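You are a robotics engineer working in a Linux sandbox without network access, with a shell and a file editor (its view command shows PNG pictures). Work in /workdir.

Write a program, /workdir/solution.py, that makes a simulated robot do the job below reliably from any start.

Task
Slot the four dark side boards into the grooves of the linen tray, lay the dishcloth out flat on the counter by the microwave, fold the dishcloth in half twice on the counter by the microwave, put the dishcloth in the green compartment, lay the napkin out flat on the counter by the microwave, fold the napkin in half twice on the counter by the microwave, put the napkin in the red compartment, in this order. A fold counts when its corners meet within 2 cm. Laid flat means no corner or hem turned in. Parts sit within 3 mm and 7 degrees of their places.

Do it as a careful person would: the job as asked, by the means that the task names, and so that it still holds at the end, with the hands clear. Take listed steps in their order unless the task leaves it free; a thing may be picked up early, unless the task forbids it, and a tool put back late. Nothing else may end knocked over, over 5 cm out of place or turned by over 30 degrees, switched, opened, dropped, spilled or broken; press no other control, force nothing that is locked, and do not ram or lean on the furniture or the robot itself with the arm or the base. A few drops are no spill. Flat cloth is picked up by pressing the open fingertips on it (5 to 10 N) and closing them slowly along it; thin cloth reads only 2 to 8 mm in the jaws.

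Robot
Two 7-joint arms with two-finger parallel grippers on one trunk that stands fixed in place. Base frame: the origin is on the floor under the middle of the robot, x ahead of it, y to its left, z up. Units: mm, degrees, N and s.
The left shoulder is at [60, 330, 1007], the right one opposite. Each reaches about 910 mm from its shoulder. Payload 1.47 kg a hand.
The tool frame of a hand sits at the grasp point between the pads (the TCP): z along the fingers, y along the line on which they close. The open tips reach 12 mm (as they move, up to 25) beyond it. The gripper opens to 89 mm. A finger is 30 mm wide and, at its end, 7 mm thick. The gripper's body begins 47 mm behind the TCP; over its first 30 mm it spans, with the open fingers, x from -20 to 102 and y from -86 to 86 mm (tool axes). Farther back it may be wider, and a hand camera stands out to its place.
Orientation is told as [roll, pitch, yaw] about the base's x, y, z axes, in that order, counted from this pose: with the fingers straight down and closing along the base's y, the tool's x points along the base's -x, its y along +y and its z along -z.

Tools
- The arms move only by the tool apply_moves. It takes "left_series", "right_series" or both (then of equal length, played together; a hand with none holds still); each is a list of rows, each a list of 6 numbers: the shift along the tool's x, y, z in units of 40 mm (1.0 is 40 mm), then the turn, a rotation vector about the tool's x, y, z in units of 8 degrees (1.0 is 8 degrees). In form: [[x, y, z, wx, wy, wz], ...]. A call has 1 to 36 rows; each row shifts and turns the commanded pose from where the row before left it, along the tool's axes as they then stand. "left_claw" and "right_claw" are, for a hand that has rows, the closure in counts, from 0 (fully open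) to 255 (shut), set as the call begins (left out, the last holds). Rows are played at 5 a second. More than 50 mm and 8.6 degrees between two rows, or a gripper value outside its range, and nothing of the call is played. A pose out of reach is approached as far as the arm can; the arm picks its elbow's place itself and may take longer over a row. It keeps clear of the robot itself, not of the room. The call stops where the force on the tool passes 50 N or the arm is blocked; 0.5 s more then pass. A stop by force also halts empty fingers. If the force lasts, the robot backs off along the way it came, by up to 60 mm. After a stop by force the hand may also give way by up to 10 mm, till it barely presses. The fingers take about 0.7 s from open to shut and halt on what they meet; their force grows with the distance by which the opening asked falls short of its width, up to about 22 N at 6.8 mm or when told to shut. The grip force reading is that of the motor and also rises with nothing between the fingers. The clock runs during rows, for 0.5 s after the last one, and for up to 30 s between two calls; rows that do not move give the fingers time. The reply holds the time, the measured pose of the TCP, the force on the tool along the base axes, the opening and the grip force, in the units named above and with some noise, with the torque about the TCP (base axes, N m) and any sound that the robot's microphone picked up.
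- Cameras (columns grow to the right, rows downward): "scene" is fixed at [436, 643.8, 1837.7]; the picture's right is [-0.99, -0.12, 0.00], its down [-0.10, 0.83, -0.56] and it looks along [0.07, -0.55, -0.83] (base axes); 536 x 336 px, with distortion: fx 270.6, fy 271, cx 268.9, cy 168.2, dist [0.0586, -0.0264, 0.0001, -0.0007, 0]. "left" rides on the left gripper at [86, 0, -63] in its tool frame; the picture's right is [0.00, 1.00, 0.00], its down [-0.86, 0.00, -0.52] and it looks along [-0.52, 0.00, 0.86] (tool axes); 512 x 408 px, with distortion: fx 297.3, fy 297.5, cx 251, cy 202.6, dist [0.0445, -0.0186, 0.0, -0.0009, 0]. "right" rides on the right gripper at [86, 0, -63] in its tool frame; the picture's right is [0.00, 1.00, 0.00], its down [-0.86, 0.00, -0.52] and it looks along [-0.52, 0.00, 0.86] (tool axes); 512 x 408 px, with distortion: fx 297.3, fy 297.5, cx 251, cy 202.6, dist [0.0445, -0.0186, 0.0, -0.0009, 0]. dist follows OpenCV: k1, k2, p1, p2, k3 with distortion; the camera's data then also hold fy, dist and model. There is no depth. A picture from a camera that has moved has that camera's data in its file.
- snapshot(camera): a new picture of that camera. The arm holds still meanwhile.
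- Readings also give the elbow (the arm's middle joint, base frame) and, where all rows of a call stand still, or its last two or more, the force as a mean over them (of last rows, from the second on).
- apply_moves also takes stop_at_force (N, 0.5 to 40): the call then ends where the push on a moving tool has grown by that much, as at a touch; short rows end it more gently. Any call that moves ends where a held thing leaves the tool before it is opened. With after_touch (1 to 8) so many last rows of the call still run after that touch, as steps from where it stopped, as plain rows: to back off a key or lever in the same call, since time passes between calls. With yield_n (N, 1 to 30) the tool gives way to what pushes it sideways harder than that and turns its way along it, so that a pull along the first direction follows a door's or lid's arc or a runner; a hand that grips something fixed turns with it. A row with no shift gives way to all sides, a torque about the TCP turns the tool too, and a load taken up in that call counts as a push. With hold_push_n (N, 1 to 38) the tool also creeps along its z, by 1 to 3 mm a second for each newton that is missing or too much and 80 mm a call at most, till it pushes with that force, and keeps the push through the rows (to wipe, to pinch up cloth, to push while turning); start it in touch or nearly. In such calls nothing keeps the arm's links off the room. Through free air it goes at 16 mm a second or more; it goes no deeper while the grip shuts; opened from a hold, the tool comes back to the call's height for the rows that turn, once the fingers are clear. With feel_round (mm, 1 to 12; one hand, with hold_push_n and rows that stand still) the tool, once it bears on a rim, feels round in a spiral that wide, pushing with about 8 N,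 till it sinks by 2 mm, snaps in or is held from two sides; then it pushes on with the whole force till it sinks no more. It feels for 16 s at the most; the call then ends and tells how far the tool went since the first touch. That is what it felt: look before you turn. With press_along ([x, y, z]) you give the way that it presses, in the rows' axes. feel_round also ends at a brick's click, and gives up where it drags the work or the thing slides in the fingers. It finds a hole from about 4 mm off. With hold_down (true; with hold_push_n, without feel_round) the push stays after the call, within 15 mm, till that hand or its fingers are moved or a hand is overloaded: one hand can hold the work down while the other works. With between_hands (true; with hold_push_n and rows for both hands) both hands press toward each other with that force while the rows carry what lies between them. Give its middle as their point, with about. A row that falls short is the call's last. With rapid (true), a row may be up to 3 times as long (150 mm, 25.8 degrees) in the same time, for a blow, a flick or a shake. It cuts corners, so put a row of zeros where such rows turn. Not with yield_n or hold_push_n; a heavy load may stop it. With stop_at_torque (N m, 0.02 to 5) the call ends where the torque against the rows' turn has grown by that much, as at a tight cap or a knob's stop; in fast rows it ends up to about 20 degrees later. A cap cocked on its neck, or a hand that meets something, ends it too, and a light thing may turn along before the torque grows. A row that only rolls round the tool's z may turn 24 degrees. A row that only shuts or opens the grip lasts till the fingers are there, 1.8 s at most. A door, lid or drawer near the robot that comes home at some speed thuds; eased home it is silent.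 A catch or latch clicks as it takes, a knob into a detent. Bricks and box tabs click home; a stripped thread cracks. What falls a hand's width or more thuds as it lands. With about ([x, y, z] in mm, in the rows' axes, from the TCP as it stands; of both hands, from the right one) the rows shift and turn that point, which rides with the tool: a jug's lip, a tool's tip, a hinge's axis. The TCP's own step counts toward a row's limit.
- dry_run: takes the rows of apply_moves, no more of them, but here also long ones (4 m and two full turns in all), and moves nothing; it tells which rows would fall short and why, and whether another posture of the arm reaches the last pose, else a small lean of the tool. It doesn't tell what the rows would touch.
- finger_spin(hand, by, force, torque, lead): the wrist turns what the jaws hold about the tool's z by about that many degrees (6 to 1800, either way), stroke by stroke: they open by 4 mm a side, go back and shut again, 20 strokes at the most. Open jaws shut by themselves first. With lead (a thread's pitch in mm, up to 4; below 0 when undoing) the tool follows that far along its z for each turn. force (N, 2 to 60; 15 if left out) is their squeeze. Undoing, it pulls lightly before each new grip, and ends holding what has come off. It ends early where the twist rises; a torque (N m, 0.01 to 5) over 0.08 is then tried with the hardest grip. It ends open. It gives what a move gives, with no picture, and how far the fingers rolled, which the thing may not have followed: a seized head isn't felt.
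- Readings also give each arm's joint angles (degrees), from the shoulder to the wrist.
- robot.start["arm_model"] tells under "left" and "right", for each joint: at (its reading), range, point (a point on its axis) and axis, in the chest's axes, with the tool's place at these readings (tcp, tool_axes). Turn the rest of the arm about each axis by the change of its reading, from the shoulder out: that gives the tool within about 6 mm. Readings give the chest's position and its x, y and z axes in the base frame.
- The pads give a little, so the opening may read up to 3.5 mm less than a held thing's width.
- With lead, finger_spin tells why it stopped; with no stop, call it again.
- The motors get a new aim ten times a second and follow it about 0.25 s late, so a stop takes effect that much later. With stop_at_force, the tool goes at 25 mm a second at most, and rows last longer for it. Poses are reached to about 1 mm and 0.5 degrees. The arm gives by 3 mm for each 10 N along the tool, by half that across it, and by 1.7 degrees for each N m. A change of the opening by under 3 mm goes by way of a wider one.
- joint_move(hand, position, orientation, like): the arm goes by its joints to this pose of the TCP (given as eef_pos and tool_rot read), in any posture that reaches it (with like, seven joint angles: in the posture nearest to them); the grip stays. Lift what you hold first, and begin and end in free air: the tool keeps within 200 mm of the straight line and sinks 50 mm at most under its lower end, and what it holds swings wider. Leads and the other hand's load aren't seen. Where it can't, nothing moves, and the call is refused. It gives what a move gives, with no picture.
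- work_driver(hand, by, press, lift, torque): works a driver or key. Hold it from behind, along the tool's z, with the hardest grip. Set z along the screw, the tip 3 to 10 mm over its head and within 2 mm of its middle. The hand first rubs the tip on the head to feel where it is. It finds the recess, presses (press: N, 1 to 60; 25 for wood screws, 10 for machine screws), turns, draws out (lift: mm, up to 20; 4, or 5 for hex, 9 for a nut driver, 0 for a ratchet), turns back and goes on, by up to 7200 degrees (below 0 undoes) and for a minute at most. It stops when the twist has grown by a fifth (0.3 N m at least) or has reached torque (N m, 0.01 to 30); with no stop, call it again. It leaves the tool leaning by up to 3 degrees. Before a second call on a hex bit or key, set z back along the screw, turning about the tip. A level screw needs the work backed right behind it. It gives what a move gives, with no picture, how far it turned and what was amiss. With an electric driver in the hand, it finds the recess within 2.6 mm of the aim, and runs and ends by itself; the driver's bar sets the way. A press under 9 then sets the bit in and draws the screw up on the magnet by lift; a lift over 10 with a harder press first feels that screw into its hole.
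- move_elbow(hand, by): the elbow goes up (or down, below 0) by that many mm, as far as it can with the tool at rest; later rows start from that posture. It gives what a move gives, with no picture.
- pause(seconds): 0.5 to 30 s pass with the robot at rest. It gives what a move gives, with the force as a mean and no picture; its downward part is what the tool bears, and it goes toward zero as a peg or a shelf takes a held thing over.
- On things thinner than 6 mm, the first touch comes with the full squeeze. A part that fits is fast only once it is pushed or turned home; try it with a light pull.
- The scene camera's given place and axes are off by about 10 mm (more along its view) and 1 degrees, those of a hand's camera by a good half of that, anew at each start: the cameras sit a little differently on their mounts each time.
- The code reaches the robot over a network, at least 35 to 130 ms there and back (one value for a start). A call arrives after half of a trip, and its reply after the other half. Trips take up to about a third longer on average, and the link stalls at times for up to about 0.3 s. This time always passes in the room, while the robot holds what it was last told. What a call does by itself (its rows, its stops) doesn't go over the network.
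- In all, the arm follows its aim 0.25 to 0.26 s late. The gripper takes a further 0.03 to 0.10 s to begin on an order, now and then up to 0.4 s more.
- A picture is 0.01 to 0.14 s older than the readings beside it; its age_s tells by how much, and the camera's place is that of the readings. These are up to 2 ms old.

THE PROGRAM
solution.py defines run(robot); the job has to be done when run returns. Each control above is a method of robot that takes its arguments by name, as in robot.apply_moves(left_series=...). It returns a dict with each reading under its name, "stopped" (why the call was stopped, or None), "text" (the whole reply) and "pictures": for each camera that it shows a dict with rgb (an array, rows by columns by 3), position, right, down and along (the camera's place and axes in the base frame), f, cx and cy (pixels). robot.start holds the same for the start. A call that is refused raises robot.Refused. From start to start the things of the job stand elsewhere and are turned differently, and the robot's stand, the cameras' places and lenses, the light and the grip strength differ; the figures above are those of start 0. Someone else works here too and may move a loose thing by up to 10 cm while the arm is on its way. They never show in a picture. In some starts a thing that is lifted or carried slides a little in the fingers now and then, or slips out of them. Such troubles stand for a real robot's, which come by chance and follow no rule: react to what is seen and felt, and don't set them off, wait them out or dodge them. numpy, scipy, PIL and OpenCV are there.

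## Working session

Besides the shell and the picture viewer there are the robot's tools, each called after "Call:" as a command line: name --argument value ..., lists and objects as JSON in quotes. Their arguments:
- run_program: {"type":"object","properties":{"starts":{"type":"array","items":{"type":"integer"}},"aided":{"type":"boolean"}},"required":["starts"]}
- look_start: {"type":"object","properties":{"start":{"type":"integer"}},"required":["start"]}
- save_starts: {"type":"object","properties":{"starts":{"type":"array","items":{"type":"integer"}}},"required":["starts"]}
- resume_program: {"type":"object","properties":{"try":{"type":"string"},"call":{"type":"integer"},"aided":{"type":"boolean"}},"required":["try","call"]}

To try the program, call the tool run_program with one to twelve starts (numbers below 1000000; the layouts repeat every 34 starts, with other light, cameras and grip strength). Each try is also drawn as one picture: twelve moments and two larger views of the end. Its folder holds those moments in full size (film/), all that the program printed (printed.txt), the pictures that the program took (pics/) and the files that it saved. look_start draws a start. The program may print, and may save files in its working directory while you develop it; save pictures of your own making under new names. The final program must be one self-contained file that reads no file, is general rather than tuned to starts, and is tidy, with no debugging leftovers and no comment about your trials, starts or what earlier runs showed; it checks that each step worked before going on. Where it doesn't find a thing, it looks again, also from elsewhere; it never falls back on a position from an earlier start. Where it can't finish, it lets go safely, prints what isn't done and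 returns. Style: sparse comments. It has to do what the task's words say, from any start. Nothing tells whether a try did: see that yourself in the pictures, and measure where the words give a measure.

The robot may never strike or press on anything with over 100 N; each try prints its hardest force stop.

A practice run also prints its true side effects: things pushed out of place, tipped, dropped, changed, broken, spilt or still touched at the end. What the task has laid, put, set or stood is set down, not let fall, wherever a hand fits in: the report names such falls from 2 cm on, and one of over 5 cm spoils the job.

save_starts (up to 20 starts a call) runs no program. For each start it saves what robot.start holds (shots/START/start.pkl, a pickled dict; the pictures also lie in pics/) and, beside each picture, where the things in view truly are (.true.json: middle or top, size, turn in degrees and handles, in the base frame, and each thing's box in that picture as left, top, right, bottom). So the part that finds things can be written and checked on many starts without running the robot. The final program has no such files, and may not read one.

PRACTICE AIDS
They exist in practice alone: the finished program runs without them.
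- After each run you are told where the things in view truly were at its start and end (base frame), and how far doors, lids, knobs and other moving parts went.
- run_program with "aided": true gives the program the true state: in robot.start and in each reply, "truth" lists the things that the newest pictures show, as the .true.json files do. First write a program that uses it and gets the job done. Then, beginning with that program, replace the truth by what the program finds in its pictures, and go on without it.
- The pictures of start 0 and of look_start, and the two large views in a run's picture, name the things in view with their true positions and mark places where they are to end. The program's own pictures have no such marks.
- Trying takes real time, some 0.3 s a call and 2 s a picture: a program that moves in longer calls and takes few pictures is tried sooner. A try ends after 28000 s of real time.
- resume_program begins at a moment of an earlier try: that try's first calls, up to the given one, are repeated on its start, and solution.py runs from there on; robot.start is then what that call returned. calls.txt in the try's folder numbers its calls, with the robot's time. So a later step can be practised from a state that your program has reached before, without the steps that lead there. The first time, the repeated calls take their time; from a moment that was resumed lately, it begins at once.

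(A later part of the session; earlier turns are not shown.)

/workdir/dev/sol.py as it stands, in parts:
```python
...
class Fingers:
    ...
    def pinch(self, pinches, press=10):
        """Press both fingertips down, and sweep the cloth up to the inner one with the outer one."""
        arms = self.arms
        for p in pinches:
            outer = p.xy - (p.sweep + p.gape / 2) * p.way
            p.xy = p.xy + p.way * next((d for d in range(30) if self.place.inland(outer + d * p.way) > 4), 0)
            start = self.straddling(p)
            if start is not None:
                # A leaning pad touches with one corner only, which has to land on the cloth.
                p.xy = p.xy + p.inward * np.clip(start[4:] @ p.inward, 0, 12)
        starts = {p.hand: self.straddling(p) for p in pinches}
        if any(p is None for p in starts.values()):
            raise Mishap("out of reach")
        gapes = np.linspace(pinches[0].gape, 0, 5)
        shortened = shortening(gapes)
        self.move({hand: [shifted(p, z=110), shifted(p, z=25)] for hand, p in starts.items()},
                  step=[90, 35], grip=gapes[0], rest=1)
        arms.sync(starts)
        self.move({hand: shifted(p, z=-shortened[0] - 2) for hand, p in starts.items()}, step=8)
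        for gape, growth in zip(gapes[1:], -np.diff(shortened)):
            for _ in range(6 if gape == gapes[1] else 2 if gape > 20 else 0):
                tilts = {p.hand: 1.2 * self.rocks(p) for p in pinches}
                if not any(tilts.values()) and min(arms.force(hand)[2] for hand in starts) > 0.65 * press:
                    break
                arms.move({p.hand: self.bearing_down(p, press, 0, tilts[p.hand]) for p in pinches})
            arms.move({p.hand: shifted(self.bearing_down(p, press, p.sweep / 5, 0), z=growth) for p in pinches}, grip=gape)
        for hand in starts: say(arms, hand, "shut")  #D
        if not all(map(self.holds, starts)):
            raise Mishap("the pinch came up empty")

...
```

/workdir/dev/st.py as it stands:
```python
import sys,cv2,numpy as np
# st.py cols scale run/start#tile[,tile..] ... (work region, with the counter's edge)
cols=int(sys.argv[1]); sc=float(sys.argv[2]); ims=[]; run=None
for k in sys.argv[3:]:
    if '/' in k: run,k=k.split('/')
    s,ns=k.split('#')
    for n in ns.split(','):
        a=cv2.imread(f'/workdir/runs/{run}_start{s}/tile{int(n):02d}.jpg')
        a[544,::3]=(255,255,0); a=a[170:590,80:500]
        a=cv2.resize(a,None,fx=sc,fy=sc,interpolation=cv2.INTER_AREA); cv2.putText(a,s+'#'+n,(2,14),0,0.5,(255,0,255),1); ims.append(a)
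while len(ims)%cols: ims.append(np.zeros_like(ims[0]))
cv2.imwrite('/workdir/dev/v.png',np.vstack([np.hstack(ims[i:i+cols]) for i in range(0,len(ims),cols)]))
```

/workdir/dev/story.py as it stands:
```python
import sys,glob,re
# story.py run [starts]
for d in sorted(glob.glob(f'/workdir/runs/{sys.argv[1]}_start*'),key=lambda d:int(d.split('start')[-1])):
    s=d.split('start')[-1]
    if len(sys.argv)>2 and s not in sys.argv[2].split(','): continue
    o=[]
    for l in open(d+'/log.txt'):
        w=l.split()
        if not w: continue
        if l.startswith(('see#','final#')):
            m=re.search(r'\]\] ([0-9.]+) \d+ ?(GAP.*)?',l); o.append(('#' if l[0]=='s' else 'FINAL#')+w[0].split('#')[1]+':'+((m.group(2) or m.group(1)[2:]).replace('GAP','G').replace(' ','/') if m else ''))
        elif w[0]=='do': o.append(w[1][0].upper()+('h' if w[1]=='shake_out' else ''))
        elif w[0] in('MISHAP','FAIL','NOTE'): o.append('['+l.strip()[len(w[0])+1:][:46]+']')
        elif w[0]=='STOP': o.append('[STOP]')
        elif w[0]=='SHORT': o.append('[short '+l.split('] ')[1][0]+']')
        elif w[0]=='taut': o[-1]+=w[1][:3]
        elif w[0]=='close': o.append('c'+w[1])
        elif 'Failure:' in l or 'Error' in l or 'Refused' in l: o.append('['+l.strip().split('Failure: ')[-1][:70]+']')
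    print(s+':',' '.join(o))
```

Call:
run_program --starts '[307,309,310,311,313,315,317,318,320,322,336,339]' --aided true

```text
start 307: the program ran to its end; ended at 830 s after 550 calls; force stops 0; side effects: none; picture: runs/066_start307/film.png
truly, at the start (base frame, mm): side board middle [502.0, -380.0, 942.0], turned -3.0 degrees; side board middle [500.0, -414.0, 942.0], turned -3.0 degrees; side board middle [498.0, -448.0, 942.0], turned -3.0 degrees; side board middle [496.0, -482.0, 942.0], turned -3.0 degrees; dishcloth middle [631.0, 150.0, 929.0], its own corners [[591.0, 243.0, 929.0], [699.0, 179.0, 911.0], [693.0, 146.0, 920.0], [516.0, 171.0, 911.0]], 26% lying open; counter by the microwave top [630.0, 250.0, 910.0], turned -90.0 degrees; green compartment top [502.0, -242.0, 926.0], turned -90.0 degrees; napkin middle [775.0, 393.0, 933.0], its own corners [[786.0, 369.0, 911.0], [751.0, 288.0, 913.0], [796.0, 324.0, 911.0], [776.0, 477.0, 911.0]], 20% lying open; red compartment top [502.0, -48.0, 926.0], turned -90.0 degrees; linen tray middle [505.0, -145.0, 933.0], turned -90.0 degrees; slotted rack middle [499.0, -431.0, 918.0], turned -93.0 degrees; bread slice middle [710.0, -113.0, 928.0]; bread slice middle [712.0, -269.0, 928.0]
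truly, at the end (base frame, mm): side board middle [598.0, -246.0, 942.0], turned 90.0 degrees; side board middle [598.0, -49.0, 942.0], turned 90.0 degrees; side board middle [502.0, 48.0, 942.0], turned 0.0 degrees; side board middle [500.0, -340.0, 942.0], turned 0.0 degrees; dishcloth middle [500.0, -241.0, 930.0], its own corners [[428.0, -172.0, 927.0], [426.0, -174.0, 928.0], [429.0, -185.0, 936.0], [433.0, -185.0, 937.0]], 27% lying open; counter by the microwave top [630.0, 250.0, 910.0], turned -90.0 degrees; green compartment top [501.0, -244.0, 926.0], turned -90.0 degrees; napkin middle [465.0, 226.0, 913.0], its own corners [[399.0, 301.0, 916.0], [401.0, 299.0, 913.0], [398.0, 299.0, 912.0], [400.0, 299.0, 911.0]], 27% lying open; red compartment top [502.0, -50.0, 926.0], turned -90.0 degrees; slotted rack middle [499.0, -430.0, 918.0], turned -94.0 degrees; cheddar strip middle [457.0, -572.0, 920.0], turned -2.0 degrees; cheddar strip middle [553.0, -572.0, 920.0], turned 2.0 degrees; ham strip middle [457.0, -644.0, 921.0], turned -2.0 degrees; linen tray middle [504.0, -147.0, 933.0], turned -90.0 degrees; ham strip middle [553.0, -644.0, 921.0], turned 2.0 degrees; bread slice middle [712.0, -269.0, 928.0]
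truly, parts that move: microwave power dial turns from 0 (shut) to 180 (open) degrees: 180 at the start, 180 to 180 on the way, 180 at the end; microwave door turns from 0 (shut) to 100 (open) degrees: 0 at the start, 0 to 0 on the way, 0 at the end; left cabinet drawer slides from 0 (shut) to 475 (open) mm: 0 at the start, 0 to 0 on the way, 0 at the end; middle cabinet drawer slides from 0 (shut) to 475 (open) mm: 0 at the start, 0 to 0 on the way, 0 at the end; microwave timer dial turns from 0 (shut) to 300 (open) degrees: 0 at the start, 0 to 0 on the way, 0 at the end

start 309: the program ran to its end; ended at 821 s after 524 calls; force stops 0; side effects: none; picture: runs/066_start309/film.png
truly, at the start (base frame, mm): side board middle [530.0, -336.0, 942.0], turned 5.0 degrees; side board middle [533.0, -370.0, 942.0], turned 5.0 degrees; side board middle [536.0, -404.0, 942.0], turned 5.0 degrees; side board middle [539.0, -438.0, 942.0], turned 5.0 degrees; dishcloth middle [681.0, 200.0, 929.0], its own corners [[641.0, 293.0, 929.0], [749.0, 229.0, 911.0], [743.0, 196.0, 920.0], [566.0, 221.0, 911.0]], 26% lying open; counter by the microwave top [680.0, 300.0, 910.0], turned -90.0 degrees; green compartment top [552.0, -192.0, 926.0], turned -90.0 degrees; napkin middle [825.0, 443.0, 933.0], its own corners [[836.0, 419.0, 911.0], [801.0, 338.0, 913.0], [846.0, 374.0, 911.0], [826.0, 527.0, 911.0]], 20% lying open; red compartment top [552.0, 2.0, 926.0], turned -90.0 degrees; linen tray middle [555.0, -95.0, 933.0], turned -90.0 degrees; slotted rack middle [535.0, -387.0, 918.0], turned -85.0 degrees
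truly, at the end (base frame, mm): side board middle [647.0, -194.0, 942.0], turned 90.0 degrees; side board middle [647.0, 2.0, 942.0], turned 90.0 degrees; side board middle [550.0, 97.0, 942.0], turned 0.0 degrees; side board middle [552.0, -291.0, 942.0], turned 0.0 degrees; dishcloth middle [516.0, 222.0, 911.0], its own corners [[402.0, 291.0, 890.0], [403.0, 291.0, 882.0], [660.0, 287.0, 917.0], [649.0, 276.0, 925.0]], 48% lying open; counter by the microwave top [680.0, 300.0, 910.0], turned -90.0 degrees; green compartment top [551.0, -194.0, 926.0], turned -90.0 degrees; napkin middle [825.0, 443.0, 933.0], its own corners [[836.0, 419.0, 911.0], [801.0, 338.0, 913.0], [846.0, 374.0, 911.0], [826.0, 527.0, 911.0]], 20% lying open; red compartment top [549.0, 0.0, 926.0], turned -90.0 degrees; slotted rack middle [535.0, -388.0, 918.0], turned -85.0 degrees; cheddar strip middle [507.0, -522.0, 920.0], turned -2.0 degrees; cheddar strip middle [603.0, -522.0, 920.0], turned 2.0 degrees; ham strip middle [507.0, -594.0, 921.0], turned -2.0 degrees; ham strip middle [603.0, -594.0, 921.0], turned 2.0 degrees; filling tray middle [555.0, -630.0, 914.0], turned -90.0 degrees; tomato slice middle [507.0, -666.0, 921.0], turned -2.0 degrees
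truly, parts that move: microwave power dial turns from 0 (shut) to 180 (open) degrees: 180 at the start, 180 to 180 on the way, 180 at the end; microwave timer dial turns from 0 (shut) to 300 (open) degrees: 0 at the start, 0 to 0 on the way, 0 at the end; microwave door turns from 0 (shut) to 100 (open) degrees: 0 at the start, 0 to 0 on the way, 0 at the end; left cabinet drawer slides from 0 (shut) to 475 (open) mm: 0 at the start, 0 to 0 on the way, 0 at the end

start 310: the program ran to its end; ended at 777 s after 503 calls; force stops 0; side effects: none; picture: runs/066_start310/film.png
truly, at the start (base frame, mm): side board middle [505.0, -384.0, 942.0], turned 2.0 degrees; side board middle [506.0, -417.0, 942.0], turned 2.0 degrees; side board middle [508.0, -451.0, 942.0], turned 2.0 degrees; side board middle [509.0, -485.0, 942.0], turned 2.0 degrees; dishcloth middle [631.0, 150.0, 929.0], its own corners [[591.0, 243.0, 929.0], [699.0, 179.0, 911.0], [693.0, 146.0, 920.0], [516.0, 171.0, 911.0]], 26% lying open; counter by the microwave top [630.0, 250.0, 910.0], turned -90.0 degrees; green compartment top [502.0, -242.0, 926.0], turned -90.0 degrees; napkin middle [775.0, 393.0, 933.0], its own corners [[786.0, 369.0, 911.0], [751.0, 288.0, 913.0], [796.0, 324.0, 911.0], [776.0, 477.0, 911.0]], 20% lying open; red compartment top [502.0, -48.0, 926.0], turned -90.0 degrees; linen tray middle [505.0, -145.0, 933.0], turned -90.0 degrees
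truly, at the end (base frame, mm): side board middle [599.0, -243.0, 942.0], turned 90.0 degrees; side board middle [598.0, -48.0, 942.0], turned 90.0 degrees; side board middle [513.0, -423.0, 929.0], turned -5.0 degrees; side board middle [501.0, 48.0, 942.0], turned 0.0 degrees; dishcloth middle [494.0, -241.0, 930.0], its own corners [[422.0, -178.0, 935.0], [422.0, -183.0, 938.0], [424.0, -179.0, 939.0], [424.0, -176.0, 933.0]], 26% lying open; counter by the microwave top [630.0, 250.0, 910.0], turned -90.0 degrees; green compartment top [501.0, -243.0, 926.0], turned -90.0 degrees; napkin middle [493.0, -47.0, 929.0], its own corners [[423.0, 23.0, 932.0], [421.0, 22.0, 929.0], [422.0, 20.0, 928.0], [420.0, 18.0, 927.0]], 27% lying open; red compartment top [501.0, -49.0, 926.0], turned -90.0 degrees; slotted rack middle [507.0, -434.0, 918.0], turned -88.0 degrees; linen tray middle [504.0, -146.0, 933.0], turned -90.0 degrees; cheddar strip middle [457.0, -572.0, 920.0], turned -2.0 degrees; cheddar strip middle [553.0, -572.0, 920.0], turned 2.0 degrees; bread slice middle [710.0, -113.0, 928.0]; ham strip middle [457.0, -644.0, 921.0], turned -2.0 degrees; ham strip middle [553.0, -644.0, 921.0], turned 2.0 degrees
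truly, parts that move: microwave power dial turns from 0 (shut) to 180 (open) degrees: 180 at the start, 180 to 180 on the way, 180 at the end; microwave door turns from 0 (shut) to 100 (open) degrees: 0 at the start, 0 to 0 on the way, 0 at the end; left cabinet drawer slides from 0 (shut) to 475 (open) mm: 0 at the start, 0 to 0 on the way, 0 at the end; microwave timer dial turns from 0 (shut) to 300 (open) degrees: 0 at the start, 0 to 0 on the way, 0 at the end; middle cabinet drawer slides from 0 (shut) to 475 (open) mm: 0 at the start, 0 to 0 on the way, 0 at the end

start 311: the program ran to its end; ended at 695 s after 467 calls; force stops 0; side effects: none; picture: runs/066_start311/film.png
truly, at the start (base frame, mm): side board middle [451.0, -331.0, 942.0], turned 4.0 degrees; side board middle [454.0, -365.0, 942.0], turned 4.0 degrees; side board middle [456.0, -399.0, 942.0], turned 4.0 degrees; side board middle [458.0, -432.0, 942.0], turned 4.0 degrees; dishcloth middle [581.0, 200.0, 929.0], its own corners [[541.0, 293.0, 929.0], [648.0, 229.0, 911.0], [643.0, 196.0, 920.0], [466.0, 221.0, 911.0]], 26% lying open; counter by the microwave top [580.0, 300.0, 910.0], turned -90.0 degrees; green compartment top [452.0, -192.0, 926.0], turned -90.0 degrees; napkin middle [725.0, 443.0, 933.0], its own corners [[736.0, 419.0, 911.0], [701.0, 338.0, 913.0], [746.0, 374.0, 911.0], [726.0, 527.0, 911.0]], 20% lying open; red compartment top [452.0, 2.0, 926.0], turned -90.0 degrees; linen tray middle [455.0, -95.0, 933.0], turned -90.0 degrees
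truly, at the end (base frame, mm): side board middle [549.0, -194.0, 942.0], turned 90.0 degrees; side board middle [551.0, 2.0, 942.0], turned 90.0 degrees; side board middle [454.0, 99.0, 942.0], turned 0.0 degrees; side board middle [452.0, -290.0, 942.0], turned 0.0 degrees; dishcloth middle [442.0, -196.0, 931.0], its own corners [[374.0, -128.0, 935.0], [375.0, -130.0, 937.0], [375.0, -126.0, 939.0], [378.0, -128.0, 931.0]], 26% lying open; counter by the microwave top [580.0, 300.0, 910.0], turned -90.0 degrees; green compartment top [452.0, -193.0, 926.0], turned -90.0 degrees; napkin middle [445.0, 4.0, 929.0], its own corners [[377.0, 75.0, 931.0], [376.0, 71.0, 930.0], [371.0, 72.0, 929.0], [373.0, 74.0, 929.0]], 26% lying open; red compartment top [453.0, 1.0, 926.0], turned -90.0 degrees; slotted rack middle [455.0, -381.0, 918.0], turned -86.0 degrees; linen tray middle [455.0, -96.0, 933.0], turned -90.0 degrees; cheddar strip middle [503.0, -522.0, 920.0], turned 2.0 degrees; cheddar strip middle [407.0, -522.0, 920.0], turned -2.0 degrees; ham strip middle [503.0, -594.0, 921.0], turned 2.0 degrees; ham strip middle [407.0, -594.0, 921.0], turned -2.0 degrees; bread slice middle [660.0, -63.0, 928.0]
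truly, parts that move: microwave door turns from 0 (shut) to 100 (open) degrees: 0 at the start, 0 to 0 on the way, 0 at the end; left cabinet drawer slides from 0 (shut) to 475 (open) mm: 0 at the start, 0 to 0 on the way, 0 at the end; microwave power dial turns from 0 (shut) to 180 (open) degrees: 180 at the start, 180 to 180 on the way, 180 at the end; microwave timer dial turns from 0 (shut) to 300 (open) degrees: 0 at the start, 0 to 0 on the way, 0 at the end; middle cabinet drawer slides from 0 (shut) to 475 (open) mm: 0 at the start, 0 to 0 on the way, 0 at the end

start 313: the program ran to its end; ended at 810 s after 538 calls; force stops 0; side effects: none; picture: runs/066_start313/film.png
truly, at the start (base frame, mm): side board middle [540.0, -343.0, 942.0], turned -2.0 degrees; side board middle [538.0, -377.0, 942.0], turned -2.0 degrees; side board middle [537.0, -411.0, 942.0], turned -2.0 degrees; side board middle [536.0, -445.0, 942.0], turned -2.0 degrees; dishcloth middle [681.0, 200.0, 929.0], its own corners [[641.0, 293.0, 929.0], [748.0, 229.0, 911.0], [743.0, 196.0, 920.0], [566.0, 221.0, 911.0]], 26% lying open; counter by the microwave top [680.0, 300.0, 910.0], turned -90.0 degrees; green compartment top [552.0, -192.0, 926.0], turned -90.0 degrees; napkin middle [825.0, 443.0, 933.0], its own corners [[836.0, 419.0, 911.0], [801.0, 338.0, 913.0], [846.0, 374.0, 911.0], [826.0, 527.0, 911.0]], 20% lying open; red compartment top [552.0, 2.0, 926.0], turned -90.0 degrees; linen tray middle [555.0, -95.0, 933.0], turned -90.0 degrees; slotted rack middle [538.0, -394.0, 918.0], turned -92.0 degrees
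truly, at the end (base frame, mm): side board middle [650.0, -195.0, 942.0], turned 90.0 degrees; side board middle [649.0, 2.0, 942.0], turned 90.0 degrees; side board middle [552.0, 98.0, 942.0], turned 0.0 degrees; side board middle [552.0, -289.0, 942.0], turned 0.0 degrees; dishcloth middle [551.0, -188.0, 930.0], its own corners [[478.0, -128.0, 936.0], [482.0, -124.0, 937.0], [481.0, -122.0, 940.0], [480.0, -124.0, 931.0]], 26% lying open; counter by the microwave top [680.0, 300.0, 910.0], turned -90.0 degrees; green compartment top [552.0, -192.0, 926.0], turned -90.0 degrees; napkin middle [550.0, -5.0, 931.0], its own corners [[486.0, 73.0, 930.0], [550.0, -27.0, 935.0], [471.0, 59.0, 927.0], [477.0, 70.0, 930.0]], 27% lying open; red compartment top [553.0, 2.0, 926.0], turned -90.0 degrees; slotted rack middle [538.0, -396.0, 918.0], turned -92.0 degrees; linen tray middle [555.0, -95.0, 933.0], turned -90.0 degrees; cheddar strip middle [507.0, -522.0, 920.0], turned -2.0 degrees; cheddar strip middle [603.0, -522.0, 920.0], turned 2.0 degrees; ham strip middle [507.0, -594.0, 921.0], turned -2.0 degrees; bread slice middle [760.0, -63.0, 928.0]; ham strip middle [603.0, -594.0, 921.0], turned 2.0 degrees
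truly, parts that move: microwave power dial turns from 0 (shut) to 180 (open) degrees: 180 at the start, 180 to 180 on the way, 180 at the end; microwave timer dial turns from 0 (shut) to 300 (open) degrees: 0 at the start, 0 to 0 on the way, 0 at the end; microwave door turns from 0 (shut) to 100 (open) degrees: 0 at the start, 0 to 0 on the way, 0 at the end; left cabinet drawer slides from 0 (shut) to 475 (open) mm: 0 at the start, 0 to 0 on the way, 0 at the end

start 315: the program ran to its end; ended at 658 s after 420 calls; force stops 0; side effects: none; picture: runs/066_start315/film.png
truly, at the start (base frame, mm): side board middle [516.0, -386.0, 942.0], turned 3.0 degrees; side board middle [517.0, -420.0, 942.0], turned 3.0 degrees; side board middle [519.0, -454.0, 942.0], turned 3.0 degrees; side board middle [521.0, -488.0, 942.0], turned 3.0 degrees; dishcloth middle [631.0, 150.0, 929.0], its own corners [[591.0, 243.0, 929.0], [699.0, 179.0, 911.0], [693.0, 146.0, 920.0], [516.0, 171.0, 911.0]], 26% lying open; counter by the microwave top [630.0, 250.0, 910.0], turned -90.0 degrees; green compartment top [502.0, -242.0, 926.0], turned -90.0 degrees; napkin middle [775.0, 393.0, 933.0], its own corners [[786.0, 369.0, 911.0], [751.0, 288.0, 913.0], [796.0, 324.0, 911.0], [776.0, 477.0, 911.0]], 20% lying open; red compartment top [502.0, -48.0, 926.0], turned -90.0 degrees; linen tray middle [505.0, -145.0, 933.0], turned -90.0 degrees
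truly, at the end (base frame, mm): side board middle [598.0, -243.0, 942.0], turned 90.0 degrees; side board middle [599.0, -47.0, 942.0], turned 90.0 degrees; side board middle [501.0, 49.0, 942.0], turned 0.0 degrees; side board middle [502.0, -339.0, 942.0], turned 0.0 degrees; dishcloth middle [497.0, -241.0, 931.0], its own corners [[426.0, -177.0, 933.0], [426.0, -179.0, 937.0], [427.0, -175.0, 938.0], [430.0, -177.0, 931.0]], 26% lying open; counter by the microwave top [630.0, 250.0, 910.0], turned -90.0 degrees; green compartment top [502.0, -242.0, 926.0], turned -90.0 degrees; napkin middle [497.0, -48.0, 928.0], its own corners [[426.0, 21.0, 931.0], [427.0, 19.0, 928.0], [422.0, 17.0, 927.0], [424.0, 21.0, 927.0]], 26% lying open; red compartment top [501.0, -48.0, 926.0], turned -90.0 degrees; slotted rack middle [518.0, -437.0, 918.0], turned -87.0 degrees; linen tray middle [504.0, -145.0, 933.0], turned -90.0 degrees; cheddar strip middle [457.0, -572.0, 920.0], turned -2.0 degrees; cheddar strip middle [553.0, -572.0, 920.0], turned 2.0 degrees; bread slice middle [710.0, -113.0, 928.0]; ham strip middle [457.0, -644.0, 921.0], turned -2.0 degrees; ham strip middle [553.0, -644.0, 921.0], turned 2.0 degrees
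truly, parts that move: microwave power dial turns from 0 (shut) to 180 (open) degrees: 180 at the start, 180 to 180 on the way, 180 at the end; microwave timer dial turns from 0 (shut) to 300 (open) degrees: 0 at the start, 0 to 0 on the way, 0 at the end; microwave door turns from 0 (shut) to 100 (open) degrees: 0 at the start, 0 to 0 on the way, 0 at the end; left cabinet drawer slides from 0 (shut) to 475 (open) mm: 0 at the start, 0 to 0 on the way, 0 at the end

start 317: the program ran to its end; ended at 707 s after 430 calls; force stops 0; side effects: none; picture: runs/066_start317/film.png
truly, at the start (base frame, mm): side board middle [477.0, -389.0, 942.0], turned 1.0 degrees; side board middle [477.0, -423.0, 942.0], turned 1.0 degrees; side board middle [478.0, -457.0, 942.0], turned 1.0 degrees; side board middle [479.0, -491.0, 942.0], turned 1.0 degrees; dishcloth middle [631.0, 150.0, 929.0], its own corners [[591.0, 243.0, 929.0], [699.0, 179.0, 911.0], [693.0, 146.0, 920.0], [516.0, 171.0, 911.0]], 26% lying open; counter by the microwave top [630.0, 250.0, 910.0], turned -90.0 degrees; green compartment top [502.0, -242.0, 926.0], turned -90.0 degrees; napkin middle [775.0, 393.0, 933.0], its own corners [[786.0, 369.0, 911.0], [751.0, 288.0, 913.0], [796.0, 324.0, 911.0], [776.0, 477.0, 911.0]], 20% lying open; red compartment top [502.0, -48.0, 926.0], turned -90.0 degrees; linen tray middle [505.0, -145.0, 933.0], turned -90.0 degrees; slotted rack middle [478.0, -440.0, 918.0], turned -89.0 degrees
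truly, at the end (base frame, mm): side board middle [599.0, -244.0, 942.0], turned 90.0 degrees; side board middle [599.0, -48.0, 942.0], turned 90.0 degrees; side board middle [502.0, 47.0, 942.0], turned 0.0 degrees; side board middle [501.0, -341.0, 942.0], turned 0.0 degrees; dishcloth middle [493.0, -241.0, 931.0], its own corners [[425.0, -176.0, 934.0], [423.0, -175.0, 938.0], [424.0, -171.0, 940.0], [428.0, -174.0, 931.0]], 26% lying open; counter by the microwave top [630.0, 250.0, 910.0], turned -90.0 degrees; green compartment top [502.0, -244.0, 926.0], turned -90.0 degrees; napkin middle [497.0, -45.0, 929.0], its own corners [[430.0, 27.0, 934.0], [430.0, 27.0, 928.0], [426.0, 24.0, 927.0], [427.0, 23.0, 927.0]], 25% lying open; red compartment top [502.0, -50.0, 926.0], turned -90.0 degrees; slotted rack middle [478.0, -438.0, 918.0], turned -89.0 degrees; linen tray middle [505.0, -147.0, 933.0], turned -90.0 degrees; cheddar strip middle [457.0, -572.0, 920.0], turned -2.0 degrees; cheddar strip middle [553.0, -572.0, 920.0], turned 2.0 degrees; bread slice middle [710.0, -113.0, 928.0]; ham strip middle [457.0, -644.0, 921.0], turned -2.0 degrees; bread slice middle [712.0, -269.0, 928.0]
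truly, parts that move: microwave power dial turns from 0 (shut) to 180 (open) degrees: 180 at the start, 180 to 180 on the way, 180 at the end; microwave timer dial turns from 0 (shut) to 300 (open) degrees: 0 at the start, 0 to 0 on the way, 0 at the end; microwave door turns from 0 (shut) to 100 (open) degrees: 0 at the start, 0 to 0 on the way, 0 at the end; left cabinet drawer slides from 0 (shut) to 475 (open) mm: 0 at the start, 0 to 0 on the way, 0 at the end

start 318: the program ran to its end; ended at 819 s after 564 calls; force stops 0; side effects: none; picture: runs/066_start318/film.png
truly, at the start (base frame, mm): side board middle [525.0, -346.0, 942.0], turned 3.0 degrees; side board middle [526.0, -380.0, 942.0], turned 3.0 degrees; side board middle [528.0, -414.0, 942.0], turned 3.0 degrees; side board middle [530.0, -448.0, 942.0], turned 3.0 degrees; dishcloth middle [681.0, 200.0, 929.0], its own corners [[641.0, 293.0, 929.0], [749.0, 229.0, 911.0], [743.0, 196.0, 920.0], [566.0, 221.0, 911.0]], 26% lying open; counter by the microwave top [680.0, 300.0, 910.0], turned -90.0 degrees; green compartment top [552.0, -192.0, 926.0], turned -90.0 degrees; napkin middle [825.0, 443.0, 933.0], its own corners [[836.0, 419.0, 911.0], [801.0, 338.0, 913.0], [846.0, 374.0, 911.0], [826.0, 527.0, 911.0]], 20% lying open; red compartment top [552.0, 2.0, 926.0], turned -90.0 degrees; linen tray middle [555.0, -95.0, 933.0], turned -90.0 degrees
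truly, at the end (base frame, mm): side board middle [649.0, 2.0, 942.0], turned 90.0 degrees; side board middle [553.0, 97.0, 942.0], turned 0.0 degrees; side board middle [552.0, -292.0, 942.0], turned 0.0 degrees; dishcloth middle [555.0, -186.0, 931.0], its own corners [[481.0, -124.0, 935.0], [488.0, -120.0, 934.0], [486.0, -119.0, 937.0], [489.0, -119.0, 931.0]], 26% lying open; counter by the microwave top [680.0, 300.0, 910.0], turned -90.0 degrees; green compartment top [552.0, -194.0, 926.0], turned -90.0 degrees; napkin middle [505.0, 221.0, 913.0], its own corners [[432.0, 288.0, 919.0], [435.0, 287.0, 917.0], [433.0, 291.0, 915.0], [435.0, 285.0, 919.0]], 26% lying open; red compartment top [552.0, 0.0, 926.0], turned -90.0 degrees; slotted rack middle [527.0, -395.0, 918.0], turned -87.0 degrees; cheddar strip middle [507.0, -522.0, 920.0], turned -2.0 degrees; cheddar strip middle [603.0, -522.0, 920.0], turned 2.0 degrees; ham strip middle [507.0, -594.0, 921.0], turned -2.0 degrees; ham strip middle [603.0, -594.0, 921.0], turned 2.0 degrees; filling tray middle [555.0, -630.0, 914.0], turned -90.0 degrees; tomato slice middle [507.0, -666.0, 921.0], turned -2.0 degrees; left cabinet drawer middle [642.0, 255.0, 778.0], slid to 0.0 (shut 0.0, open 475.0)
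truly, parts that move: microwave power dial turns from 0 (shut) to 180 (open) degrees: 180 at the start, 180 to 180 on the way, 180 at the end; middle cabinet drawer slides from 0 (shut) to 475 (open) mm: 0 at the start, 0 to 0 on the way, 0 at the end; microwave timer dial turns from 0 (shut) to 300 (open) degrees: 0 at the start, 0 to 0 on the way, 0 at the end; left cabinet drawer slides from 0 (shut) to 475 (open) mm: 0 at the start, 0 to 0 on the way, 0 at the end; microwave door turns from 0 (shut) to 100 (open) degrees: 0 at the start, 0 to 0 on the way, 0 at the end

start 320: the program ran to its end; ended at 639 s after 433 calls; force stops 0; side effects: none; picture: runs/066_start320/film.png
truly, at the start (base frame, mm): side board middle [454.0, -439.0, 942.0], turned 5.0 degrees; side board middle [457.0, -473.0, 942.0], turned 5.0 degrees; side board middle [460.0, -507.0, 942.0], turned 5.0 degrees; side board middle [463.0, -540.0, 942.0], turned 5.0 degrees; dishcloth middle [581.0, 100.0, 929.0], its own corners [[541.0, 193.0, 929.0], [648.0, 129.0, 911.0], [643.0, 96.0, 920.0], [466.0, 121.0, 911.0]], 26% lying open; counter by the microwave top [580.0, 200.0, 910.0], turned -90.0 degrees; green compartment top [452.0, -292.0, 926.0], turned -90.0 degrees; napkin middle [725.0, 343.0, 933.0], its own corners [[736.0, 319.0, 911.0], [701.0, 238.0, 913.0], [746.0, 274.0, 911.0], [726.0, 427.0, 911.0]], 20% lying open; red compartment top [452.0, -98.0, 926.0], turned -90.0 degrees; linen tray middle [455.0, -195.0, 933.0], turned -90.0 degrees
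truly, at the end (base frame, mm): side board middle [549.0, -293.0, 942.0], turned 90.0 degrees; side board middle [548.0, -97.0, 942.0], turned 90.0 degrees; side board middle [452.0, -2.0, 942.0], turned 0.0 degrees; side board middle [452.0, -390.0, 942.0], turned 0.0 degrees; dishcloth middle [446.0, -289.0, 930.0], its own corners [[377.0, -222.0, 935.0], [378.0, -222.0, 937.0], [379.0, -219.0, 938.0], [380.0, -223.0, 931.0]], 27% lying open; counter by the microwave top [580.0, 200.0, 910.0], turned -90.0 degrees; green compartment top [452.0, -292.0, 926.0], turned -90.0 degrees; napkin middle [445.0, -97.0, 929.0], its own corners [[374.0, -32.0, 942.0], [381.0, -40.0, 928.0], [374.0, -30.0, 927.0], [372.0, -31.0, 927.0]], 26% lying open; red compartment top [451.0, -98.0, 926.0], turned -90.0 degrees; linen tray middle [454.0, -195.0, 933.0], turned -90.0 degrees; slotted rack middle [458.0, -490.0, 918.0], turned -85.0 degrees; bread slice middle [662.0, -319.0, 928.0]; cheddar strip middle [503.0, -622.0, 920.0], turned 2.0 degrees; cheddar strip middle [407.0, -622.0, 920.0], turned -2.0 degrees; bread slice middle [660.0, -163.0, 928.0]; high heat spatula middle [750.0, -505.0, 926.0], turned 177.0 degrees
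truly, parts that move: microwave power dial turns from 0 (shut) to 180 (open) degrees: 180 at the start, 180 to 180 on the way, 180 at the end; microwave door turns from 0 (shut) to 100 (open) degrees: 0 at the start, 0 to 0 on the way, 0 at the end; left cabinet drawer slides from 0 (shut) to 475 (open) mm: 0 at the start, 0 to 0 on the way, 0 at the end; microwave timer dial turns from 0 (shut) to 300 (open) degrees: 0 at the start, 0 to 0 on the way, 0 at the end

start 322: the program ran to its end; ended at 822 s after 546 calls; force stops 0; side effects: none; picture: runs/066_start322/film.png
truly, at the start (base frame, mm): side board middle [497.0, -388.0, 942.0], turned 0.0 degrees; side board middle [497.0, -422.0, 942.0], turned 0.0 degrees; side board middle [497.0, -456.0, 942.0], turned 0.0 degrees; side board middle [496.0, -490.0, 942.0], turned 0.0 degrees; dishcloth middle [631.0, 150.0, 929.0], its own corners [[591.0, 243.0, 929.0], [699.0, 179.0, 911.0], [693.0, 146.0, 920.0], [516.0, 171.0, 911.0]], 26% lying open; counter by the microwave top [630.0, 250.0, 910.0], turned -90.0 degrees; green compartment top [502.0, -242.0, 926.0], turned -90.0 degrees; napkin middle [775.0, 393.0, 933.0], its own corners [[786.0, 369.0, 911.0], [751.0, 288.0, 913.0], [796.0, 324.0, 911.0], [776.0, 477.0, 911.0]], 20% lying open; red compartment top [502.0, -48.0, 926.0], turned -90.0 degrees; ham strip middle [457.0, -644.0, 921.0], turned -2.0 degrees; cheddar strip middle [457.0, -572.0, 920.0], turned -2.0 degrees; tomato slice middle [457.0, -716.0, 921.0], turned -2.0 degrees; filling tray middle [505.0, -680.0, 914.0], turned -90.0 degrees; mozzarella slice middle [457.0, -788.0, 921.0], turned -2.0 degrees; ham strip middle [553.0, -644.0, 921.0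], turned 2.0 degrees; cheddar strip middle [553.0, -572.0, 920.0], turned 2.0 degrees
truly, at the end (base frame, mm): side board middle [598.0, -243.0, 942.0], turned 90.0 degrees; side board middle [598.0, -47.0, 942.0], turned 90.0 degrees; side board middle [502.0, 49.0, 942.0], turned 0.0 degrees; side board middle [501.0, -340.0, 942.0], turned 0.0 degrees; dishcloth middle [492.0, -240.0, 930.0], its own corners [[424.0, -177.0, 943.0], [440.0, -187.0, 929.0], [425.0, -175.0, 927.0], [421.0, -178.0, 944.0]], 26% lying open; counter by the microwave top [630.0, 250.0, 910.0], turned -90.0 degrees; green compartment top [501.0, -242.0, 926.0], turned -90.0 degrees; napkin middle [525.0, 218.0, 912.0], its own corners [[376.0, 287.0, 914.0], [379.0, 284.0, 911.0], [673.0, 283.0, 911.0], [667.0, 292.0, 913.0]], 50% lying open; red compartment top [501.0, -48.0, 926.0], turned -90.0 degrees; microwave power dial middle [890.0, 66.0, 1105.0], turned to 180.0 degrees (shut 0.0, open 180.0); microwave timer dial middle [890.0, 66.0, 1008.0], turned to 0.0 degrees (shut 0.0, open 300.0); microwave door middle [918.0, 296.0, 1052.0], turned to 0.0 degrees (shut 0.0, open 100.0); slotted rack middle [496.0, -440.0, 918.0], turned -90.0 degrees; cheddar strip middle [457.0, -572.0, 920.0], turned -2.0 degrees; bread slice middle [710.0, -113.0, 928.0]; cheddar strip middle [553.0, -572.0, 920.0], turned 2.0 degrees
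truly, parts that move: microwave power dial turns from 0 (shut) to 180 (open) degrees: 180 at the start, 180 to 180 on the way, 180 at the end; microwave timer dial turns from 0 (shut) to 300 (open) degrees: 0 at the start, 0 to 0 on the way, 0 at the end; microwave door turns from 0 (shut) to 100 (open) degrees: 0 at the start, 0 to 0 on the way, 0 at the end; left cabinet drawer slides from 0 (shut) to 475 (open) mm: 0 at the start, 0 to 0 on the way, 0 at the end

start 336: the program ran to its end; ended at 644 s after 425 calls; force stops 0; side effects: none; picture: runs/066_start336/film.png
truly, at the start (base frame, mm): side board middle [452.0, -337.0, 942.0], turned 0.0 degrees; side board middle [452.0, -371.0, 942.0], turned 0.0 degrees; side board middle [452.0, -405.0, 942.0], turned 0.0 degrees; side board middle [452.0, -439.0, 942.0], turned 0.0 degrees; dishcloth middle [581.0, 200.0, 929.0], its own corners [[541.0, 293.0, 929.0], [649.0, 229.0, 911.0], [643.0, 196.0, 920.0], [466.0, 221.0, 911.0]], 26% lying open; counter by the microwave top [580.0, 300.0, 910.0], turned -90.0 degrees; green compartment top [452.0, -192.0, 926.0], turned -90.0 degrees; napkin middle [725.0, 443.0, 933.0], its own corners [[736.0, 419.0, 911.0], [701.0, 338.0, 913.0], [746.0, 374.0, 911.0], [726.0, 527.0, 911.0]], 20% lying open; red compartment top [452.0, 2.0, 926.0], turned -90.0 degrees; linen tray middle [455.0, -95.0, 933.0], turned -90.0 degrees; slotted rack middle [452.0, -388.0, 918.0], turned -90.0 degrees; bread slice middle [662.0, -219.0, 928.0]; bread slice middle [660.0, -63.0, 928.0]; cheddar strip middle [407.0, -522.0, 920.0], turned -2.0 degrees; plastic board middle [720.0, -140.0, 915.0], turned -90.0 degrees
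truly, at the end (base frame, mm): side board middle [548.0, -192.0, 942.0], turned 90.0 degrees; side board middle [548.0, 4.0, 942.0], turned 90.0 degrees; side board middle [451.0, 99.0, 942.0], turned 0.0 degrees; side board middle [453.0, -289.0, 942.0], turned 0.0 degrees; dishcloth middle [441.0, -192.0, 930.0], its own corners [[373.0, -125.0, 934.0], [378.0, -124.0, 936.0], [377.0, -120.0, 938.0], [376.0, -124.0, 932.0]], 26% lying open; counter by the microwave top [580.0, 300.0, 910.0], turned -90.0 degrees; green compartment top [452.0, -192.0, 926.0], turned -90.0 degrees; napkin middle [444.0, 5.0, 929.0], its own corners [[378.0, 75.0, 939.0], [385.0, 64.0, 928.0], [369.0, 72.0, 928.0], [369.0, 70.0, 927.0]], 27% lying open; red compartment top [451.0, 2.0, 926.0], turned -90.0 degrees; slotted rack middle [452.0, -386.0, 918.0], turned -90.0 degrees; linen tray middle [454.0, -95.0, 933.0], turned -90.0 degrees; cheddar strip middle [503.0, -522.0, 920.0], turned 2.0 degrees; cheddar strip middle [407.0, -522.0, 920.0], turned -2.0 degrees; ham strip middle [503.0, -594.0, 921.0], turned 2.0 degrees; ham strip middle [407.0, -594.0, 921.0], turned -2.0 degrees; bread slice middle [660.0, -63.0, 928.0]
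truly, parts that move: left cabinet drawer slides from 0 (shut) to 475 (open) mm: 0 at the start, 0 to 0 on the way, 0 at the end; microwave door turns from 0 (shut) to 100 (open) degrees: 0 at the start, 0 to 0 on the way, 0 at the end; microwave power dial turns from 0 (shut) to 180 (open) degrees: 180 at the start, 180 to 180 on the way, 180 at the end; microwave timer dial turns from 0 (shut) to 300 (open) degrees: 0 at the start, 0 to 0 on the way, 0 at the end

start 339: the program ran to its end; ended at 725 s after 464 calls; force stops 0; side effects: none; picture: runs/066_start339/film.png
truly, at the start (base frame, mm): side board middle [516.0, -280.0, 942.0], turned 2.0 degrees; side board middle [517.0, -314.0, 942.0], turned 2.0 degrees; side board middle [518.0, -348.0, 942.0], turned 2.0 degrees; side board middle [520.0, -382.0, 942.0], turned 2.0 degrees; dishcloth middle [631.0, 250.0, 929.0], its own corners [[591.0, 343.0, 929.0], [699.0, 279.0, 911.0], [693.0, 246.0, 920.0], [516.0, 271.0, 911.0]], 26% lying open; counter by the microwave top [630.0, 350.0, 910.0], turned -90.0 degrees; green compartment top [502.0, -142.0, 926.0], turned -90.0 degrees; napkin middle [775.0, 493.0, 933.0], its own corners [[786.0, 469.0, 911.0], [751.0, 388.0, 913.0], [796.0, 424.0, 911.0], [776.0, 577.0, 911.0]], 20% lying open; red compartment top [502.0, 52.0, 926.0], turned -90.0 degrees; linen tray middle [505.0, -45.0, 933.0], turned -90.0 degrees
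truly, at the end (base frame, mm): side board middle [599.0, -143.0, 942.0], turned 90.0 degrees; side board middle [598.0, 51.0, 942.0], turned 90.0 degrees; side board middle [501.0, 145.0, 942.0], turned 0.0 degrees; side board middle [502.0, -240.0, 942.0], turned 0.0 degrees; dishcloth middle [495.0, -143.0, 930.0], its own corners [[425.0, -75.0, 937.0], [430.0, -79.0, 937.0], [429.0, -76.0, 939.0], [428.0, -72.0, 934.0]], 26% lying open; counter by the microwave top [630.0, 350.0, 910.0], turned -90.0 degrees; green compartment top [501.0, -143.0, 926.0], turned -90.0 degrees; napkin middle [486.0, 49.0, 929.0], its own corners [[415.0, 122.0, 927.0], [422.0, 115.0, 942.0], [417.0, 114.0, 934.0], [417.0, 120.0, 928.0]], 27% lying open; red compartment top [501.0, 51.0, 926.0], turned -90.0 degrees; cheddar strip middle [457.0, -472.0, 920.0], turned -2.0 degrees; slotted rack middle [517.0, -327.0, 918.0], turned -88.0 degrees; linen tray middle [504.0, -46.0, 933.0], turned -90.0 degrees; cheddar strip middle [553.0, -472.0, 920.0], turned 2.0 degrees; ham strip middle [457.0, -544.0, 921.0], turned -2.0 degrees; ham strip middle [553.0, -544.0, 921.0], turned 2.0 degrees; filling tray middle [505.0, -580.0, 914.0], turned -90.0 degrees
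truly, parts that move: left cabinet drawer slides from 0 (shut) to 475 (open) mm: 0 at the start, 0 to 0 on the way, 0 at the end; microwave power dial turns from 0 (shut) to 180 (open) degrees: 180 at the start, 180 to 180 on the way, 180 at the end; microwave door turns from 0 (shut) to 100 (open) degrees: 0 at the start, 0 to 0 on the way, 0 at the end; middle cabinet drawer slides from 0 (shut) to 475 (open) mm: 0 at the start, 0 to 0 on the way, 0 at the end; microwave timer dial turns from 0 (shut) to 300 (open) degrees: 0 at the start, 0 to 0 on the way, 0 at the end
```

```bash
cd /workdir; python3 dev/story.py 066 | sed 's/stopped in row . (\(.\)[a-z]* hand): the held thing [a-z]*/slip \1/g; s/the pinch came up //g'
```

```text
307: #1:26 D #2:59 D #3:60 S278 #4:84 S300 #5:99 I I #6:99 I I #7:99 #8:G2/3/7 #9:G2/4/4 [0] #11:G4/13 [673] [a layer was missed] #12:G4/17 #13:G4/11 [843] [a layer was missed] #14:G4/14 #15:G4/14 [867] [a layer was missed] #16:G4/21 #17:G4/17 [0] [in 0.93 80] FINAL#18:G4/17 #19:20 D #20:27 D #21:31 S307 #22:96 I I [STOP] #23:97 I I #24:98 #25:G2/4/9 #26:G2/3/8 [0] [time]
309: [offset None] [offset None] #1:26 D #2:58 D #3:62 S S289 #4:62 D #5:78 S302 #6:81 S227 #7:82 S270 #8:91 S310 #9:97 I I #10:99 I I #11:99 [a hem is bunched in the fingers] #12:98 [a hem is bunched in the fingers] [short r] #13:98 [a hem is bunched in the fingers] #14:98 #15:G2/6/14 #16:G2/3/10 [0] #18:G4/19 [untidy 0.92] #19:G4/19 Sh #20:31 D #21:31 S283 #22:94 I I I #23:97 I I #24:98 #25:G2/5/17 #26:G2/5/17 [726] [a layer was missed] [time]
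310: [boards a side board could not be picked up] #1:26 D #2:70 S302 #3:97 I I [STOP] #4:99 I I #5:99 #6:G2/7/8 #7:G2/4/5 [0] #9:G4/11 [0] [in 0.95 79] FINAL#10:G4/8 #11:20 D #12:28 S304 #13:96 I I #14:98 I I #15:98 #16:G2/2/9 #17:G2/1/4 [0] #19:G4/10 [0] [in 0.96 79] FINAL#20:G4/7
311: [the groove was not felt] #1:26 D #2:56 S303 #3:98 I I #4:00 I I #5:99 #6:G2/6/7 #7:G2/5/6 [0] #9:G4/10 [0] [in 0.95 80] FINAL#10:G4/8 #11:20 D #12:28 S297 #13:93 I I #14:97 I I #15:97 #16:G2/8/10 #17:G2/5/5 [0] #19:G4/7 [0] [in 0.96 82] FINAL#20:G4/7
313: #1:26 D #2:59 D #3:68 S S S D #4:78 S S D #5:80 S300 #6:98 I I #7:99 I [STOP] I #8:99 #9:G2/4/6 #10:G2/4/6 [0] #12:G4/8 [0] [in 0.95 79] FINAL#13:G4/9 #14:20 D #15:27 S304 #16:94 I I #17:97 I I #18:95 #19:G2/9/36 #20:G2/2/36 [471] [a layer was missed] #21:G2/2/41 #22:G2/1/40 [592] [a layer was missed] #23:G2/1/34 #24:G2/1/32 [410] #26:26 [0] [in 0.94 82] FINAL#27:27
315: #1:26 D #2:70 S301 #3:97 I I #4:99 I I [STOP] #5:99 #6:G2/3/6 #7:G2/3/5 [0] #9:G4/8 [0] [in 0.94 77] FINAL#10:G4/7 #11:20 D #12:28 S292 #13:94 I I #14:97 I I #15:97 #16:G2/4/6 #17:G2/2/4 [0] #19:G4/7 [0] [in 0.96 81] FINAL#20:G4/6
317: #1:26 D #2:70 S301 #3:97 I I #4:99 I I #5:99 #6:G2/8/10 #7:G2/5/7 [0] #9:G4/12 [0] [in 0.95 81] FINAL#10:G4/10 #11:20 D #12:27 S305 #13:95 I I #14:98 I I #15:98 #16:G2/9/13 #17:G2/4/7 [0] #19:G4/9 [0] [in 0.96 79] FINAL#20:G4/8
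318: [the groove was not felt] #1:26 D #2:71 S302 #3:98 I [STOP] I #4:98 I I [STOP] #5:98 #6:G2/8/14 #7:G2/5/8 [0] #9:G4/12 [0] [in 0.94 80] FINAL#10:G4/10 #11:20 D #12:29 S207 #13:68 S288 #14:89 I I I #15:94 I I I #16:95 S311 #17:96 I I #18:97 I I #19:00 #20:G2/3/9 #21:G2/5/6 [0] [time]
320: #1:26 D #2:70 S302 #3:99 I I #4:99 I I #5:99 #6:G2/6/8 #7:G2/2/5 [0] #9:G4/7 [0] [in 0.95 78] FINAL#10:G4/8 #11:20 D #12:28 S291 #13:94 I I #14:97 I I #15:97 #16:G2/5/21 #17:G2/5/19 [0] #19:G4/18 [0] [in 0.95 83] FINAL#20:G4/17
322: #1:26 D #2:58 D #3:60 S310 #4:73 D #5:68 S263 #6:72 S286 #7:96 I [STOP] I [STOP] #8:98 I I #9:98 I #10:98 S299 #11:99 I I #12:99 I I #13:00 #14:G2/5/17 #15:G2/3/15 [0] #17:G4/26 [0] [in 0.94 78] FINAL#18:G4/25 #19:20 D #20:27 S316 #21:91 I I #22:95 I I #23:96 S294 #24:96 I I #25:97 I I #26:00 [time]
336: #1:26 D #2:71 S300 #3:96 I I #4:98 I I [STOP] #5:99 #6:G2/8/10 #7:G2/5/7 [0] #9:G4/7 [0] [in 0.95 83] FINAL#10:G4/7 #11:20 D #12:27 S279 #13:94 I I #14:97 I I [STOP] #15:98 #16:G2/4/22 #17:G2/1/22 [0] #19:G4/17 [0] [in 0.96 81] FINAL#20:G4/17
339: #1:26 D #2:70 S304 #3:97 I I [STOP] #4:98 I I #5:00 #6:G2/5/8 #7:G2/4/4 [0] #9:G4/8 [0] [in 0.96 74] FINAL#10:G4/7 #11:20 D #12:27 S [short l] [short r] [STOP] [the left hand fell short] #13:29 D #14:37 S [flips -1 1]293 #15:97 I I #16:98 I [STOP] I #17:98 #18:G2/10/10 #19:G2/8/8 [0] #21:G4/17 [0] [in 0.95 86] FINAL#22:G4/17
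```

```bash
cd /workdir && python3 dev/st.py 5 0.68 066/313#16,17,18,19,20 320#13,14,15,16,17 336#13,14,15,16,17 322#11,12,13,14,15; for a in "313 1[6-9]" "320 1[3-7]" "336 1[3-7]" "322 1[1-5]"; do set -- $a; grep -E "^see#$2 " runs/066_start$1/log.txt | cut -d' ' -f1,5-; done
```

```text
see#16 [[448, 157, 911], [704, 188, 921], [721, 457, 911], [430, 452, 911]] 0.94 932 
see#17 [[460, 148, 911], [714, 168, 916], [751, 439, 911], [458, 442, 911]] 0.97 924 
see#18 [[467, 147, 911], [754, 162, 925], [764, 432, 911], [473, 441, 911]] 0.95 925 
see#19 [[427, 290, 911], [447, 259, 911], [719, 280, 911], [721, 289, 911]] 0.50 926 GAP2 9 36
see#13 [[377, 39, 911], [648, 102, 921], [621, 353, 911], [332, 331, 911]] 0.94 928 
see#14 [[374, 39, 911], [654, 86, 923], [619, 362, 911], [333, 331, 911]] 0.97 923 
see#15 [[374, 41, 911], [659, 85, 922], [622, 364, 911], [335, 332, 911]] 0.97 922 
see#16 [[327, 286, 915], [340, 270, 911], [618, 287, 911], [621, 292, 911]] 0.50 924 GAP2 5 21
see#17 [[328, 285, 915], [340, 270, 911], [618, 286, 911], [621, 290, 911]] 0.50 922 GAP2 5 19
see#13 [[380, 134, 911], [649, 205, 922], [615, 456, 911], [328, 425, 911]] 0.94 928 
see#14 [[379, 134, 911], [660, 192, 923], [614, 467, 911], [328, 425, 911]] 0.97 923 
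see#15 [[379, 135, 911], [663, 190, 923], [618, 468, 911], [330, 424, 911]] 0.98 923 
see#16 [[325, 286, 912], [341, 270, 911], [620, 286, 911], [619, 290, 911]] 0.50 925 GAP2 4 22
see#17 [[326, 285, 913], [341, 269, 911], [620, 285, 911], [620, 286, 911]] 0.50 924 GAP2 1 22
see#11 [[392, 128, 914], [394, 402, 911], [670, 402, 911], [673, 142, 912]] 0.99 925 
see#12 [[393, 129, 914], [395, 401, 911], [674, 410, 911], [675, 130, 911]] 0.99 925 
see#13 [[399, 127, 914], [402, 397, 911], [679, 409, 911], [680, 129, 911]] 1.00 925 
see#14 [[377, 283, 919], [642, 277, 913], [659, 280, 916], [376, 278, 919]] 0.49 928 GAP2 5 17
see#15 [[378, 281, 919], [645, 274, 913], [659, 279, 918], [376, 278, 919]] 0.51 928 GAP2 3 15
```

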